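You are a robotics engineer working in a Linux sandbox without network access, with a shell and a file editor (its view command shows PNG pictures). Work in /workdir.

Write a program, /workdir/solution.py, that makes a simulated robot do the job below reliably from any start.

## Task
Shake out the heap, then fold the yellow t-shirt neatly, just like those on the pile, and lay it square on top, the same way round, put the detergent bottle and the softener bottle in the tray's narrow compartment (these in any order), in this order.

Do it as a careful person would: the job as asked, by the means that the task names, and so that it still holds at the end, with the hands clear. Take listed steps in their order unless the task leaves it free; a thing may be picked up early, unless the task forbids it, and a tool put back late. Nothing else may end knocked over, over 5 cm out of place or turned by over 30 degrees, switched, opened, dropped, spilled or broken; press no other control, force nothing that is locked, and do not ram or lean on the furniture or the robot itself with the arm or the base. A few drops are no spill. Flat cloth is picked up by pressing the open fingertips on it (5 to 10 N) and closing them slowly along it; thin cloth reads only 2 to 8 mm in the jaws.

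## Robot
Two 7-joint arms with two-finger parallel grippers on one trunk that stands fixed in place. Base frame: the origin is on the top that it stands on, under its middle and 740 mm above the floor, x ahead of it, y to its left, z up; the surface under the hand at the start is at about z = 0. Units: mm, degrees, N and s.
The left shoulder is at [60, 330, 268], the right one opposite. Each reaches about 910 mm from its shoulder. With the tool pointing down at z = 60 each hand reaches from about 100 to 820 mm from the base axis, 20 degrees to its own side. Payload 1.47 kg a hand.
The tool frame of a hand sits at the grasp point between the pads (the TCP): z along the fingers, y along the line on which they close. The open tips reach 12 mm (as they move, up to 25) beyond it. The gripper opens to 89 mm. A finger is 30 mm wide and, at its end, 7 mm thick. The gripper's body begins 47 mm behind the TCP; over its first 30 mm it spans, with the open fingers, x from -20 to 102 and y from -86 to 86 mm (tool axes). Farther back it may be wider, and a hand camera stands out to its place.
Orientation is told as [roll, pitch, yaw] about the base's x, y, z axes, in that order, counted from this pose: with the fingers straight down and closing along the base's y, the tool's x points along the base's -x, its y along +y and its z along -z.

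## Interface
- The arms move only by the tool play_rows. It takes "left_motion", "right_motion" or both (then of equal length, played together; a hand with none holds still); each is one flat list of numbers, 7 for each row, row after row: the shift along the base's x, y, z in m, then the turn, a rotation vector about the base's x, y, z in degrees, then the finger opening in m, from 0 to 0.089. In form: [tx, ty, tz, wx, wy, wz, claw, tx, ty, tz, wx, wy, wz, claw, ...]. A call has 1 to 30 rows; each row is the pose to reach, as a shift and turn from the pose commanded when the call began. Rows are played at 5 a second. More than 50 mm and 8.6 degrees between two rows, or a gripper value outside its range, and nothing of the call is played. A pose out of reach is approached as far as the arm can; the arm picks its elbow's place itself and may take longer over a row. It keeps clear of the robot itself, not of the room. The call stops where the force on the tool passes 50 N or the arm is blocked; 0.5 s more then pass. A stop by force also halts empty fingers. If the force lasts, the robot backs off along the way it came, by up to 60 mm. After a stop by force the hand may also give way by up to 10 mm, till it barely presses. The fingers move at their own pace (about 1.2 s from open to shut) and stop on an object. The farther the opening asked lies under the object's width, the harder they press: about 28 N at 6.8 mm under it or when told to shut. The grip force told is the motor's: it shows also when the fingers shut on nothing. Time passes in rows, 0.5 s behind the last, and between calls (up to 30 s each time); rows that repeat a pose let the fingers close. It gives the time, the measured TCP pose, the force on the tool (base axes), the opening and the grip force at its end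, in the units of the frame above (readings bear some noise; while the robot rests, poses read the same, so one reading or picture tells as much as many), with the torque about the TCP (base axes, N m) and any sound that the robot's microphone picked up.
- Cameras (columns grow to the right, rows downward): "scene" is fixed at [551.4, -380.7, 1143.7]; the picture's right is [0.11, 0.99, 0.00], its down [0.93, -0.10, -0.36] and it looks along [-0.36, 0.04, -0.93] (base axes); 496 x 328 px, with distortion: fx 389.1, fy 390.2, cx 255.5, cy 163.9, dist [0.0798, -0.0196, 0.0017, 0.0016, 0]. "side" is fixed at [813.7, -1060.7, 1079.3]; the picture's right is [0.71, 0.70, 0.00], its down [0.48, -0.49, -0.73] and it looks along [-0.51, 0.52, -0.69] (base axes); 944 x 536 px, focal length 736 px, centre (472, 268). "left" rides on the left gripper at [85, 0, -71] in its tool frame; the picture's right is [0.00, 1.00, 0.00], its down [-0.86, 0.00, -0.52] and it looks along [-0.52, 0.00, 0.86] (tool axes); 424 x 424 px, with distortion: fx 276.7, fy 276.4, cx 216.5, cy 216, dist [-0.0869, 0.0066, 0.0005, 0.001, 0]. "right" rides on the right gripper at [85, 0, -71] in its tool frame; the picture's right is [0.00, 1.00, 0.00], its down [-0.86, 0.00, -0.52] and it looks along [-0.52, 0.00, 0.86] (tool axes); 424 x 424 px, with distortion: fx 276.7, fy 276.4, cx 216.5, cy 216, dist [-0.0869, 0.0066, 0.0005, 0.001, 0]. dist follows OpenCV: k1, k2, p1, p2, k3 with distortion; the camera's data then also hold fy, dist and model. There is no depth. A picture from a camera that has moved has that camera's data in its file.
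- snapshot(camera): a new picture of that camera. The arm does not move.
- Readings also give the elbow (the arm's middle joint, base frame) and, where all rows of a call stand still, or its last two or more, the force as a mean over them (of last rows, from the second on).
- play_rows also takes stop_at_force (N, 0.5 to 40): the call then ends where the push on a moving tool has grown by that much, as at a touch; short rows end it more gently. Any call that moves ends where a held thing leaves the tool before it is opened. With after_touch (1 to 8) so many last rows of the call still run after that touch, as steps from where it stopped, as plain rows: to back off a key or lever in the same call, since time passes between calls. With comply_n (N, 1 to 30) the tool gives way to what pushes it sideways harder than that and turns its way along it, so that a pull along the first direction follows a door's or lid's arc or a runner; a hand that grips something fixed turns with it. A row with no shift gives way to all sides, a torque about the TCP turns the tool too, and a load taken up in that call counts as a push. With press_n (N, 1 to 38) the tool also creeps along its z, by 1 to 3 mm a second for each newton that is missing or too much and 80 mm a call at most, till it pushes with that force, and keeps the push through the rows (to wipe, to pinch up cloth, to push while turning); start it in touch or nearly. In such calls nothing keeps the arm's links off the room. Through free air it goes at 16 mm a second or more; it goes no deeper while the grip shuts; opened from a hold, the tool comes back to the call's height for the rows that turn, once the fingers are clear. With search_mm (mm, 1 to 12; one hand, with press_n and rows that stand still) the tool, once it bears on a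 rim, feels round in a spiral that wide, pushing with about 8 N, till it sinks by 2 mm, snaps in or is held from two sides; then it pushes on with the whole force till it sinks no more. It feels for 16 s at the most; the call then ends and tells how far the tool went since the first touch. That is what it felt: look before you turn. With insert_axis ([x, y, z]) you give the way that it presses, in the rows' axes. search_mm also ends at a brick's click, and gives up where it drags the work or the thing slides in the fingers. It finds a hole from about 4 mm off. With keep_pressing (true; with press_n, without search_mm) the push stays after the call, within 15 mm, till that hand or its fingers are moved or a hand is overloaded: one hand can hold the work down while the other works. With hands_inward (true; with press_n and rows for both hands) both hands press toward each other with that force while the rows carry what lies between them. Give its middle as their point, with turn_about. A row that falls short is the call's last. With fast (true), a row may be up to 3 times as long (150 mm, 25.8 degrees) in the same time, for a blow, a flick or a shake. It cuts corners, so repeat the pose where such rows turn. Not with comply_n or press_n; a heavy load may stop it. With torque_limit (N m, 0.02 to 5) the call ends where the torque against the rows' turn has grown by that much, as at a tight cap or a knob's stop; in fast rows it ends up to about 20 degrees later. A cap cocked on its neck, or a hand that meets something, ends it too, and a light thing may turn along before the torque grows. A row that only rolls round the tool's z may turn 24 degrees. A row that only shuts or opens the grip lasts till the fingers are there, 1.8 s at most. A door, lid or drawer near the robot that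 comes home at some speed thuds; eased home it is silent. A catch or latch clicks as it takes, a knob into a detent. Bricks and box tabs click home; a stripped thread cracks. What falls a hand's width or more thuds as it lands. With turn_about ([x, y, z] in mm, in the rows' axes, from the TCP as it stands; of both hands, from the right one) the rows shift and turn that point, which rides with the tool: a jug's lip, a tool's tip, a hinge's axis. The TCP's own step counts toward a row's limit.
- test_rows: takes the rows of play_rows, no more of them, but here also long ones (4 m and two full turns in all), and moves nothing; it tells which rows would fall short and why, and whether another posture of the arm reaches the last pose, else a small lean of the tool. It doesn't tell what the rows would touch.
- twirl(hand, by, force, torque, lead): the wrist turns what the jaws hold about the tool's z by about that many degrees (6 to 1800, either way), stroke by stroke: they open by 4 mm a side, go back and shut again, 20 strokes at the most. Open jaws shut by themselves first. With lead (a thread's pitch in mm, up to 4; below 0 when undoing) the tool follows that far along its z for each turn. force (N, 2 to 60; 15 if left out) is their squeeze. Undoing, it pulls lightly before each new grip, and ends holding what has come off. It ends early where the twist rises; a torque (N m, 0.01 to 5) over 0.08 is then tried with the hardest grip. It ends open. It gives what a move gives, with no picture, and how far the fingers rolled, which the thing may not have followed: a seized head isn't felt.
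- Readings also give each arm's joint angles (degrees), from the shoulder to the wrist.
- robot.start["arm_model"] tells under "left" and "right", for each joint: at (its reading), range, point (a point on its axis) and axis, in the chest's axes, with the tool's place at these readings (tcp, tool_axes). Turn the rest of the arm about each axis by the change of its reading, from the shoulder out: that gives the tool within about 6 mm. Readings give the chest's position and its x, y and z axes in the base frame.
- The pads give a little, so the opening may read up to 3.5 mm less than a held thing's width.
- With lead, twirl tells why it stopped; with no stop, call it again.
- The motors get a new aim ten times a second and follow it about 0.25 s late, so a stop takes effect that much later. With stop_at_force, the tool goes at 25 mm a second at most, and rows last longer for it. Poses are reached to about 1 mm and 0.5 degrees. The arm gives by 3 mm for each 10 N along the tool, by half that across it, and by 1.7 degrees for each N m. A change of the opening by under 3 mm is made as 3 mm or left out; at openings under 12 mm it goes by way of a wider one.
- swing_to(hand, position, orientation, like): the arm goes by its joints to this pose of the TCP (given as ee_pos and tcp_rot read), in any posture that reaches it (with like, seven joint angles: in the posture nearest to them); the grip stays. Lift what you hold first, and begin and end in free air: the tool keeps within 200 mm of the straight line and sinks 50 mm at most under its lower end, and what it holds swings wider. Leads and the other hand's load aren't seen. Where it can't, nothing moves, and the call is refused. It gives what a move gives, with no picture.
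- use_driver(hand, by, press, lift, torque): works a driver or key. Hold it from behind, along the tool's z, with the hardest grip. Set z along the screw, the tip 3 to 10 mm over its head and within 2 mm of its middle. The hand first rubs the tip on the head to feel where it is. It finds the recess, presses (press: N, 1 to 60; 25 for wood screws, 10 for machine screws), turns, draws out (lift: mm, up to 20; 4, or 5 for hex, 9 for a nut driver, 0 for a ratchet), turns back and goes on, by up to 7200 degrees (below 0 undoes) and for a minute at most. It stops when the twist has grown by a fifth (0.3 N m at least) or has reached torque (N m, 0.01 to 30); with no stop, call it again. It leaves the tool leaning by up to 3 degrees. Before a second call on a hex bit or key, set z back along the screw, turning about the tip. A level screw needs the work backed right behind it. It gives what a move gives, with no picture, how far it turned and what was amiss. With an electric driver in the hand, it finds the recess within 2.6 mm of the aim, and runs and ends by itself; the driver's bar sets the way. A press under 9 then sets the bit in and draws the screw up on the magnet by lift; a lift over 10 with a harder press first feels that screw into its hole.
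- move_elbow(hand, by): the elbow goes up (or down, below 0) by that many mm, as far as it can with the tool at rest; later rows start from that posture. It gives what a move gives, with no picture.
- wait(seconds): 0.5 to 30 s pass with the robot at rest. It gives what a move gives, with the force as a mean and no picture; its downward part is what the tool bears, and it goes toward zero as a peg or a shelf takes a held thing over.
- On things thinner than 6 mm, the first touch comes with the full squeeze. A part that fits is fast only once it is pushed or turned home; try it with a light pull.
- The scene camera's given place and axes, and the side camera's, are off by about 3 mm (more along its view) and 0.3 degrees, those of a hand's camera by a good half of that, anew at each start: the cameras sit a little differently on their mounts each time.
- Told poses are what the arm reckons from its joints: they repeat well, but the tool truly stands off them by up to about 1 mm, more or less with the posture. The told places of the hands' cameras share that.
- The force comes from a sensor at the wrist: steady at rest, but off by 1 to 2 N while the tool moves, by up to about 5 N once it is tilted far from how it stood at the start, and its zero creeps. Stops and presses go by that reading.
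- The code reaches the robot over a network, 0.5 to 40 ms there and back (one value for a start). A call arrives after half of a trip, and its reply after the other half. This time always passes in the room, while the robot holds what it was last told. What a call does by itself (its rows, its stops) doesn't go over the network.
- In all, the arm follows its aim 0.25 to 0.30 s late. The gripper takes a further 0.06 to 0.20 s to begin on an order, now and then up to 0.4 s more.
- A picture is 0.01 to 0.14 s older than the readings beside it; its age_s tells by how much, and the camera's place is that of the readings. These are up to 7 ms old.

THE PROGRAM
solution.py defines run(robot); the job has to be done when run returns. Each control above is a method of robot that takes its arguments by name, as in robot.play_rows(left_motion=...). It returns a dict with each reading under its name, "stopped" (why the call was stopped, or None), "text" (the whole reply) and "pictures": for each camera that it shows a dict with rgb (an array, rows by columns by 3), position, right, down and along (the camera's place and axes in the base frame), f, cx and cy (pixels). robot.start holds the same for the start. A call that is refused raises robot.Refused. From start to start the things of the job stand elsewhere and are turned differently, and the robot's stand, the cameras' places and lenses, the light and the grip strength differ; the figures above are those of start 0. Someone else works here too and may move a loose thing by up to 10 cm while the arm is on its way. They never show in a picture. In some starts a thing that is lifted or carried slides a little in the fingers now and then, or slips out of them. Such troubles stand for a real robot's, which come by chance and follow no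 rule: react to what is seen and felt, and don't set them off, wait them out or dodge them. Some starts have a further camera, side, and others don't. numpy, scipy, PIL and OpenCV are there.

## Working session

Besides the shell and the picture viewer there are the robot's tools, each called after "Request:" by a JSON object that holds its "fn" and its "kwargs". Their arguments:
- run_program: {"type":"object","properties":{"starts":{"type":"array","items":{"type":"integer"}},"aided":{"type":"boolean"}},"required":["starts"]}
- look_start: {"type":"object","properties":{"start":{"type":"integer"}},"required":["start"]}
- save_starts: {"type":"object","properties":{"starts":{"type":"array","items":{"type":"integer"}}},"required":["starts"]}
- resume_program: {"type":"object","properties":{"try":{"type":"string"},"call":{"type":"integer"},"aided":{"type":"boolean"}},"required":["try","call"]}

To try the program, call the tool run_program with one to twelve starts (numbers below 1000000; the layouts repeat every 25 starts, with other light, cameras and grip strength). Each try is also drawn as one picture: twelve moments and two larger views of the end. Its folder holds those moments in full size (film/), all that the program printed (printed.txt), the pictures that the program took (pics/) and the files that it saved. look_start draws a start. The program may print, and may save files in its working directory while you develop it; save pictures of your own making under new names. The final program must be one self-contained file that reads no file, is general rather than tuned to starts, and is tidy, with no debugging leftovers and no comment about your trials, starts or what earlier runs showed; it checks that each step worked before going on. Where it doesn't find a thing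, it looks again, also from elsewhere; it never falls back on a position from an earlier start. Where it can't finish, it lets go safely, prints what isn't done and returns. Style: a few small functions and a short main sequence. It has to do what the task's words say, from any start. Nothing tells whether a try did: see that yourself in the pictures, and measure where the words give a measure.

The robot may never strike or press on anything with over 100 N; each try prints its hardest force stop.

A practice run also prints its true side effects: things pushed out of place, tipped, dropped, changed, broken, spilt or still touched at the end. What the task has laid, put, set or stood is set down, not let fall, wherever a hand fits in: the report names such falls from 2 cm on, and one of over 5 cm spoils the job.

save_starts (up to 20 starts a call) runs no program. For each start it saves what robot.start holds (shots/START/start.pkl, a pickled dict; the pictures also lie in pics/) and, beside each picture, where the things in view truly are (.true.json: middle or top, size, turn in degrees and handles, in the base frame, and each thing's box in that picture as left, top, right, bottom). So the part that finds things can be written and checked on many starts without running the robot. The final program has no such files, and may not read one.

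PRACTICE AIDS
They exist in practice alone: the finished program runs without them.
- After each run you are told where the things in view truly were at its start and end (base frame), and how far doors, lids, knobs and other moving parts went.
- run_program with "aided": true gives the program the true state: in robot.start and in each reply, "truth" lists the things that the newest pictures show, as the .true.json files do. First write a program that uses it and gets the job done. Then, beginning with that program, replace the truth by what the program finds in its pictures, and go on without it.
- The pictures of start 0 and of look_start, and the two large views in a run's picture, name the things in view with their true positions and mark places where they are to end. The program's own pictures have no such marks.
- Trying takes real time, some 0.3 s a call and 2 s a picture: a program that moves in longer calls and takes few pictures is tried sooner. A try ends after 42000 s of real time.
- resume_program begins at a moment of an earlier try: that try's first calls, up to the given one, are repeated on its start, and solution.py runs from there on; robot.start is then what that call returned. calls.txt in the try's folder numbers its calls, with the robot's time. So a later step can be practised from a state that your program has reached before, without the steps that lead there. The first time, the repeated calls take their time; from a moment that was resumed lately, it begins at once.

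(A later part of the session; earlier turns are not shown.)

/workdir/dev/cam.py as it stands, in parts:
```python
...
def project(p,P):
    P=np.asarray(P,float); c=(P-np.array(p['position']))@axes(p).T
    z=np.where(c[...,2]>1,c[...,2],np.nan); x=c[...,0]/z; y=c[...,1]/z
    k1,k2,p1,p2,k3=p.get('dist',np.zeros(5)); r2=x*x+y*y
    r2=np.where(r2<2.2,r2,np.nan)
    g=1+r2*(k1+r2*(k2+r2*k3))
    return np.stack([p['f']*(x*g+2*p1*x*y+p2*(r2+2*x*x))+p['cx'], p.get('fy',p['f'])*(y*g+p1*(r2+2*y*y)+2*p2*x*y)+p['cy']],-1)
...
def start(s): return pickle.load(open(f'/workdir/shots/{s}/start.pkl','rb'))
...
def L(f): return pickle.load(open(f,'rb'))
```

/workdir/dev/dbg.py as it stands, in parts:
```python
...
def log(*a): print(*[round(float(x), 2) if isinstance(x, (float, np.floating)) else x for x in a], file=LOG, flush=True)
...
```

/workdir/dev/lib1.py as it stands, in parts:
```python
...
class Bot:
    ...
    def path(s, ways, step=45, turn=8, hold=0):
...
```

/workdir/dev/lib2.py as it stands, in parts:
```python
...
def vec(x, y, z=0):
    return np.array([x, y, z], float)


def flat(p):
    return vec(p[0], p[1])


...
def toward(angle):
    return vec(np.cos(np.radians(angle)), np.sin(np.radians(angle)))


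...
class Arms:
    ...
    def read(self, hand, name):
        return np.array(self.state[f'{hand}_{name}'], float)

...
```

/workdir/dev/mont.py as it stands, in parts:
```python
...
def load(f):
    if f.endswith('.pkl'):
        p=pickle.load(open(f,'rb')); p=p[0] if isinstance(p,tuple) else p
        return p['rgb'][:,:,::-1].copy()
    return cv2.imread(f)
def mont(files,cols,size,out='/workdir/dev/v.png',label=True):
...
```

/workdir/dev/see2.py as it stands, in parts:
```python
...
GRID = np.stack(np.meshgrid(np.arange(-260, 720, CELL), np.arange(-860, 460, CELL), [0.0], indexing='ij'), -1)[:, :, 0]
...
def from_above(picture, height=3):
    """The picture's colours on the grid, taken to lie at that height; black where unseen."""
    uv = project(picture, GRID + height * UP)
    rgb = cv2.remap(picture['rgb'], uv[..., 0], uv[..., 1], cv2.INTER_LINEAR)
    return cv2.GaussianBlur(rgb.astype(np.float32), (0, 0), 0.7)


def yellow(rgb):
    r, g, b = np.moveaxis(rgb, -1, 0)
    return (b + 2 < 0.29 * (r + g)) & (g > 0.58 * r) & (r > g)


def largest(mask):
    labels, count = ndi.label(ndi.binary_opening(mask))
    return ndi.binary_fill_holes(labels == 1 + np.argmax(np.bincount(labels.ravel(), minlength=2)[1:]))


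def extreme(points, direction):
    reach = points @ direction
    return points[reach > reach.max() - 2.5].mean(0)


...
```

View /workdir/dev/v.png

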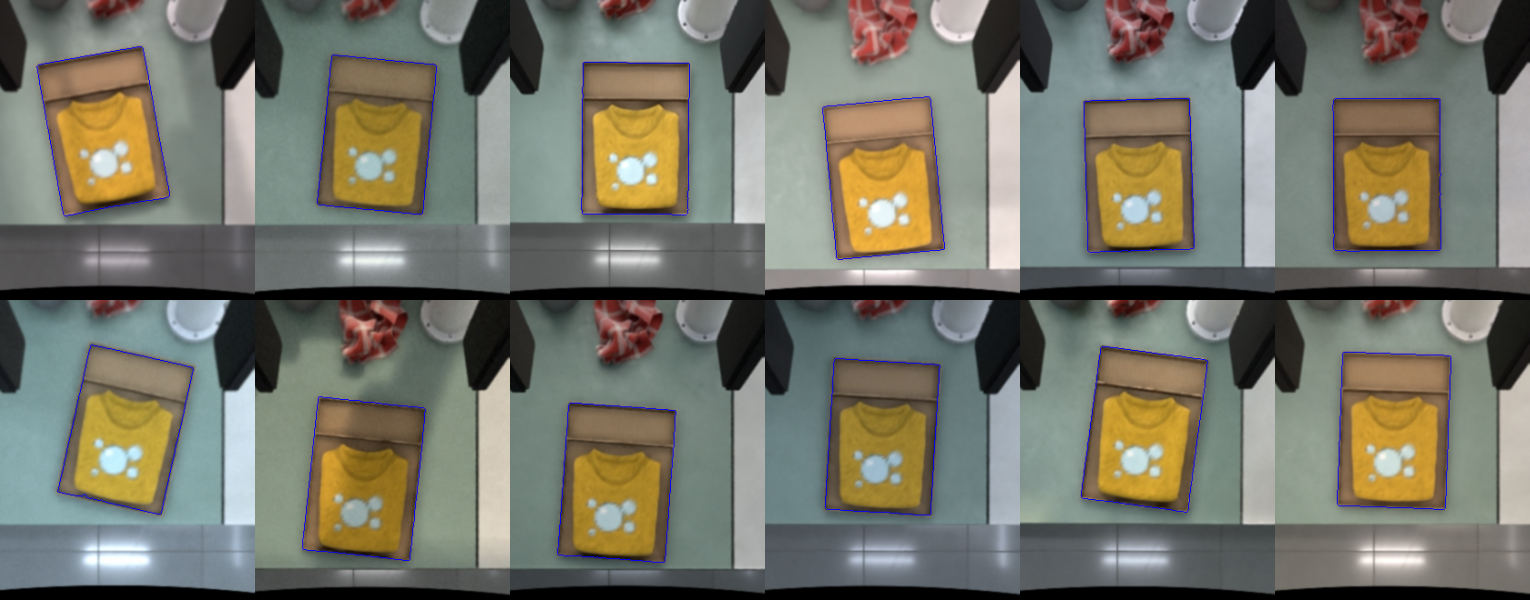

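```bash
cd /workdir/dev; cat > col.py <<'E'
from cam import *
np.set_printoptions(precision=2,suppress=True,linewidth=220)
def col(p,P):
    uv=np.nan_to_num(project(p,np.array(P,float)),nan=-99).astype(np.float32)[None]
    return np.median(cv2.remap(cv2.GaussianBlur(p['rgb'].astype(np.float32),(0,0),1),uv[...,0],uv[...,1],cv2.INTER_LINEAR)[0],0)
def ch(c): c=c+4; return np.array([np.log(c[0]/c[1]),np.log(c[2]/c[1]),np.log(c[1])])
for s in range(25,37):
    p,tr=L(f'/workdir/runs/010_start{s}/bottles.pkl'); T={t['name']:t for t in tr}
    tab=ch(col(p,[(x,y,0) for x in range(200,500,20) for y in range(-560,-60,20)])); out=[tab]
    for n in('softener bottle','detergent bottle'):
        c=np.array(T[n]['centre'])*[1,1,0]; d=np.array(p['position'])-c; a=np.arctan2(d[1],d[0])
        ring=lambda r,z:[c+[r*np.cos(a+t),r*np.sin(a+t),z] for t in np.linspace(-1,1,9)]
        out+=[ch(col(p,ring(3,127)))-tab,ch(col(p,ring(19,98)))-tab]
    out+=[ch(col(p,[(700,y,0) for y in range(-700,-400,20)]))-tab]
    print(s,*out)
E
python3 col.py; python3 - <<'E'
import sys; sys.path.insert(0,'/workdir/dev')
from cam import *
from mont import mont
ims=[]
for s,f,n in((25,'near00','softener bottle'),(32,'near10','detergent bottle'),(25,'low0','softener bottle')):
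    p,tr=L(f'/workdir/runs/010_start{s}/{f}.pkl'); c=np.array([t for t in tr if t['name']==n][0]['centre'])*[1,1,0]
    im=cv2.resize(p['rgb'][:,:,::-1],None,fx=3,fy=3,interpolation=cv2.INTER_CUBIC); im=np.clip(im*1.6,0,255).astype(np.uint8)
    for z,r in((0,24),(90,24),(107,14),(127,14)):
        t=np.linspace(0,6.283,40); uv=project(p,c+np.c_[r*np.cos(t),r*np.sin(t),np.full(40,z)])*3+1
        for u in uv: cv2.circle(im,tuple(u.astype(int)),1,(255,0,0),-1)
    u=(project(p,c+[0,0,85])*3).astype(int); h=220 if f!='low0' else 420; ims.append(im[max(u[1]-h,0):u[1]+h,u[0]-h:u[0]+h])
mont(ims,3,440)
E
```

```text
25 [-0.09 -0.06  4.71] [0.15 0.06 0.4 ] [ 0.52  0.2  -0.26] [ 0.35 -0.41  0.09] [ 0.81 -0.15 -1.65] [ 0.09  0.06 -3.32]
26 [-0.19 -0.    4.93] [0.15 0.05 0.43] [ 0.52  0.2  -0.18] [ 0.35 -0.39  0.16] [ 0.67 -0.11 -1.36] [ 0.19  0.   -3.54]
27 [-0.16 -0.06  4.75] [0.15 0.05 0.44] [ 0.53  0.2  -0.17] [ 0.35 -0.41  0.17] [ 0.64 -0.15 -1.31] [ 0.16  0.06 -3.36]
28 [-0.08 -0.05  4.98] [0.13 0.05 0.48] [ 0.52  0.2  -0.19] [ 0.37 -0.56  0.16] [ 0.58 -0.11 -1.14] [ 0.08  0.05 -3.59]
29 [-0.14 -0.02  4.46] [0.15 0.05 0.41] [ 0.57  0.22 -0.28] [ 0.39 -0.7   0.05] [ 0.72 -0.14 -1.37] [ 0.14  0.02 -3.07]
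30 [-0.1  -0.06  4.75] [0.15 0.03 0.45] [ 0.54  0.19 -0.21] [ 0.38 -0.59  0.15] [ 0.7  -0.13 -1.31] [ 0.1   0.06 -3.36]
31 [-0.13 -0.04  5.08] [0.14 0.06 0.42] [ 0.51  0.2  -0.17] [ 0.34 -0.39  0.15] [ 0.58 -0.1  -1.18] [ 0.13  0.04 -3.7 ]
32 [-0.17 -0.05  4.66] [0.15 0.06 0.42] [ 0.56  0.22 -0.19] [ 0.41 -0.76  0.04] [ 0.68 -0.1  -1.31] [ 0.17  0.05 -3.27]
33 [-0.1  -0.06  4.4 ] [0.14 0.07 0.31] [ 0.55  0.22 -0.29] [ 0.39 -0.7  -0.02] [ 0.74 -0.16 -1.41] [ 0.1   0.06 -3.02]
34 [-0.16 -0.    4.92] [0.15 0.04 0.4 ] [ 0.52  0.19 -0.17] [ 0.36 -0.44  0.11] [ 0.64 -0.08 -1.24] [ 0.16  0.   -3.53]
35 [-0.14 -0.03  4.46] [0.16 0.06 0.5 ] [ 0.56  0.23 -0.2 ] [ 0.34 -0.28  0.25] [ 0.75 -0.17 -1.68] [ 0.14  0.03 -3.08]
36 [-0.14 -0.08  4.9 ] [0.15 0.04 0.43] [ 0.52  0.19 -0.19] [ 0.35 -0.4   0.15] [ 0.66 -0.19 -1.33] [ 0.14  0.08 -3.51]
```

View /workdir/dev/v.png

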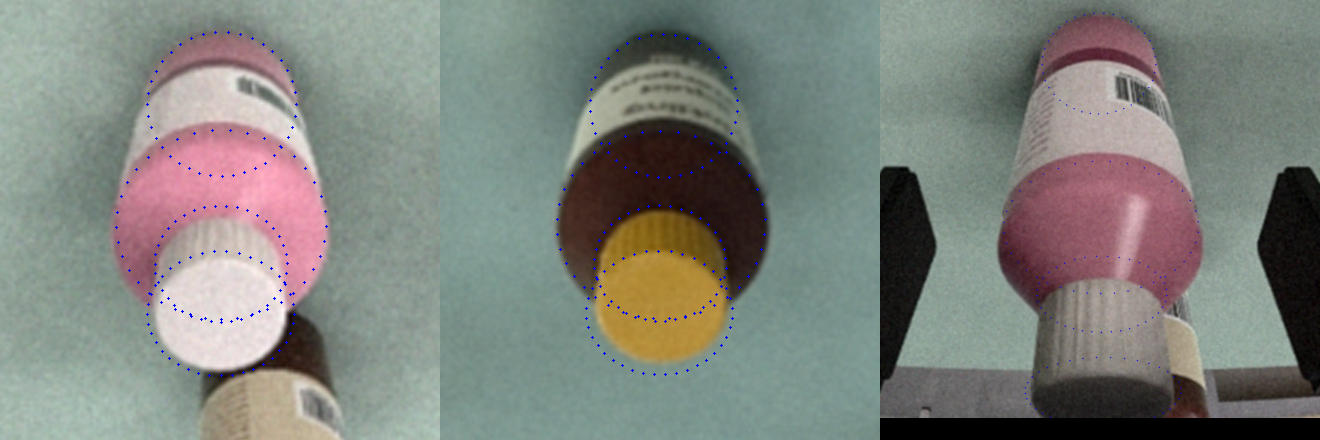

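```bash
cd /workdir/dev; for s in ../runs/009_start*; do grep -c "TIME pinched" $s/log.txt; done | tr '\n' ' '; cat > hv.py <<'E'
import sys
from cam import *
from mont import mont
g={}; exec(open('lib2.py').read()+open('see2.py').read(),g); globals().update({k:v for k,v in g.items() if k not in('project',)})
ims=[]
for run,ss in (('008',range(12)),('009',range(12,24))):
  for s in ss:
    p,tr=L(f'/workdir/runs/{run}_start{s}/heap.pkl'); t=[t for t in tr if t['name']=='yellow t-shirt'][0]
    m=largest(yellow(from_above(p))&(GRID[...,1]<-12)&(GRID[...,0]<260)); P=GRID[m]; c=P.mean(0); old=extreme(P,toward(-65))
    d=P-c; sc=norm(d,axis=1)+0.6*d@vec(0,-1); new=P[sc>sc.max()-2.5].mean(0)
    far=norm(P-new,axis=1)>45
    print(s,(old-flat(t['own_corners'][3]))[:2].round(),(new-old)[:2].round(),'margin',round(sc.max()-sc[far].max()),'area',len(P)*4,(c-t['centre'])[:2].round())
    if s%3==0:
        i,j=np.argwhere(m).mean(0).astype(int); im=from_above(p).astype(np.uint8)[:,:,::-1].copy()
        for q,col in((old,(255,0,0)),(new,(0,0,255))): cv2.circle(im,(int((q[1]+860)/2),int((q[0]+260)/2)),2,col,-1)
        ims.append(im[max(i-90,0):i+90,max(j-90,0):j+90])
mont(ims,8,200)
E
python3 hv.py; python3 - <<'E'
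import pickle,numpy as np
for s in range(0,25,3):
    d=pickle.load(open(f'/workdir/shots/{s}/start.pkl','rb')); print(d['left_ee_pos'],d['right_ee_pos'],d['right_tcp_rot'],list(d['pictures']))
E
```

```text
8 5 5 8 5 5 7 5 5 8 5 5 0 [ 12. -23.] [-2. -2.] margin 27 area 31556 [-1.  8.]
1 [ 16. -14.] [1. 0.] margin 22 area 30588 [-4. 10.]
2 [ 10. -21.] [-2. -1.] margin 31 area 31880 [-4. 10.]
3 [ 12. -19.] [-1. -1.] margin 34 area 31904 [-4. 12.]
4 [ 16. -22.] [-1. -1.] margin 30 area 31644 [-3.  6.]
5 [ 20. -19.] [ 0. -1.] margin 27 area 31112 [0. 8.]
6 [ 14. -18.] [-0. -0.] margin 31 area 29820 [-3.  7.]
7 [  8. -23.] [-3. -1.] margin 25 area 33540 [-7. 11.]
8 [ 12. -23.] [-1. -0.] margin 30 area 32140 [-4.  8.]
9 [ 15. -18.] [ 1. -0.] margin 25 area 31204 [-5.  8.]
10 [ 16. -18.] [ 0. -0.] margin 27 area 31080 [-2.  9.]
11 [ 21. -18.] [1. 0.] margin 23 area 31692 [-1.  8.]
12 [ 16. -21.] [-0. -1.] margin 35 area 32440 [-0. 12.]
13 [ 14. -18.] [-0. -0.] margin 33 area 31376 [-2. 12.]
14 [ 15. -21.] [-0. -0.] margin 30 area 31424 [-2.  8.]
15 [ 15. -21.] [-1. -1.] margin 35 area 31812 [-0. 10.]
16 [ 11. -25.] [-1. -1.] margin 31 area 33484 [-5. 10.]
17 [ 19. -17.] [1. 0.] margin 22 area 31620 [-1. 10.]
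18 [ 16. -22.] [-0. -0.] margin 29 area 31364 [-1.  6.]
19 [ 10. -23.] [-2. -1.] margin 27 area 33396 [-4. 12.]
20 [ 16. -21.] [-1. -1.] margin 27 area 31304 [-2.  5.]
21 [ 17. -18.] [ 0. -1.] margin 25 area 31528 [-4.  7.]
22 [ 16. -20.] [-1. -1.] margin 33 area 31224 [-1.  8.]
23 [ 21. -15.] [1. 0.] margin 21 area 31376 [-0. 11.]
[507.9, -22.8, 275.9] [67.8, -730.8, 363.0] [0.0, 0.0, 0.0] ['scene', 'right', 'left', 'side']
[387.3, -57.7, 310.4] [186.5, -710.3, 278.4] [-0.1, 0.0, 0.0] ['scene', 'right', 'left', 'side']
[462.1, -28.4, 299.9] [68.3, -730.4, 318.8] [0.0, 0.0, 0.0] ['scene', 'right', 'left', 'side']
[318.6, -34.8, 371.7] [68.3, -730.0, 334.6] [0.0, 0.1, 0.1] ['scene', 'right', 'left', 'side']
[462.3, -22.9, 358.9] [186.5, -710.2, 304.4] [-0.1, 0.0, 0.0] ['scene', 'right', 'left', 'side']
[389.1, -39.7, 320.7] [68.1, -730.7, 328.6] [0.0, 0.0, 0.0] ['scene', 'right', 'left', 'side']
[455.8, -81.2, 298.2] [68.3, -730.2, 360.0] [0.0, 0.0, 0.0] ['scene', 'right', 'left', 'side']
[385.9, -63.3, 329.7] [68.2, -730.4, 369.4] [0.0, 0.0, 0.0] ['scene', 'right', 'left', 'side']
[462.5, -7.0, 353.9] [390.8, -495.3, 300.3] [0.0, 0.1, 0.2] ['scene', 'right', 'left', 'side']
```

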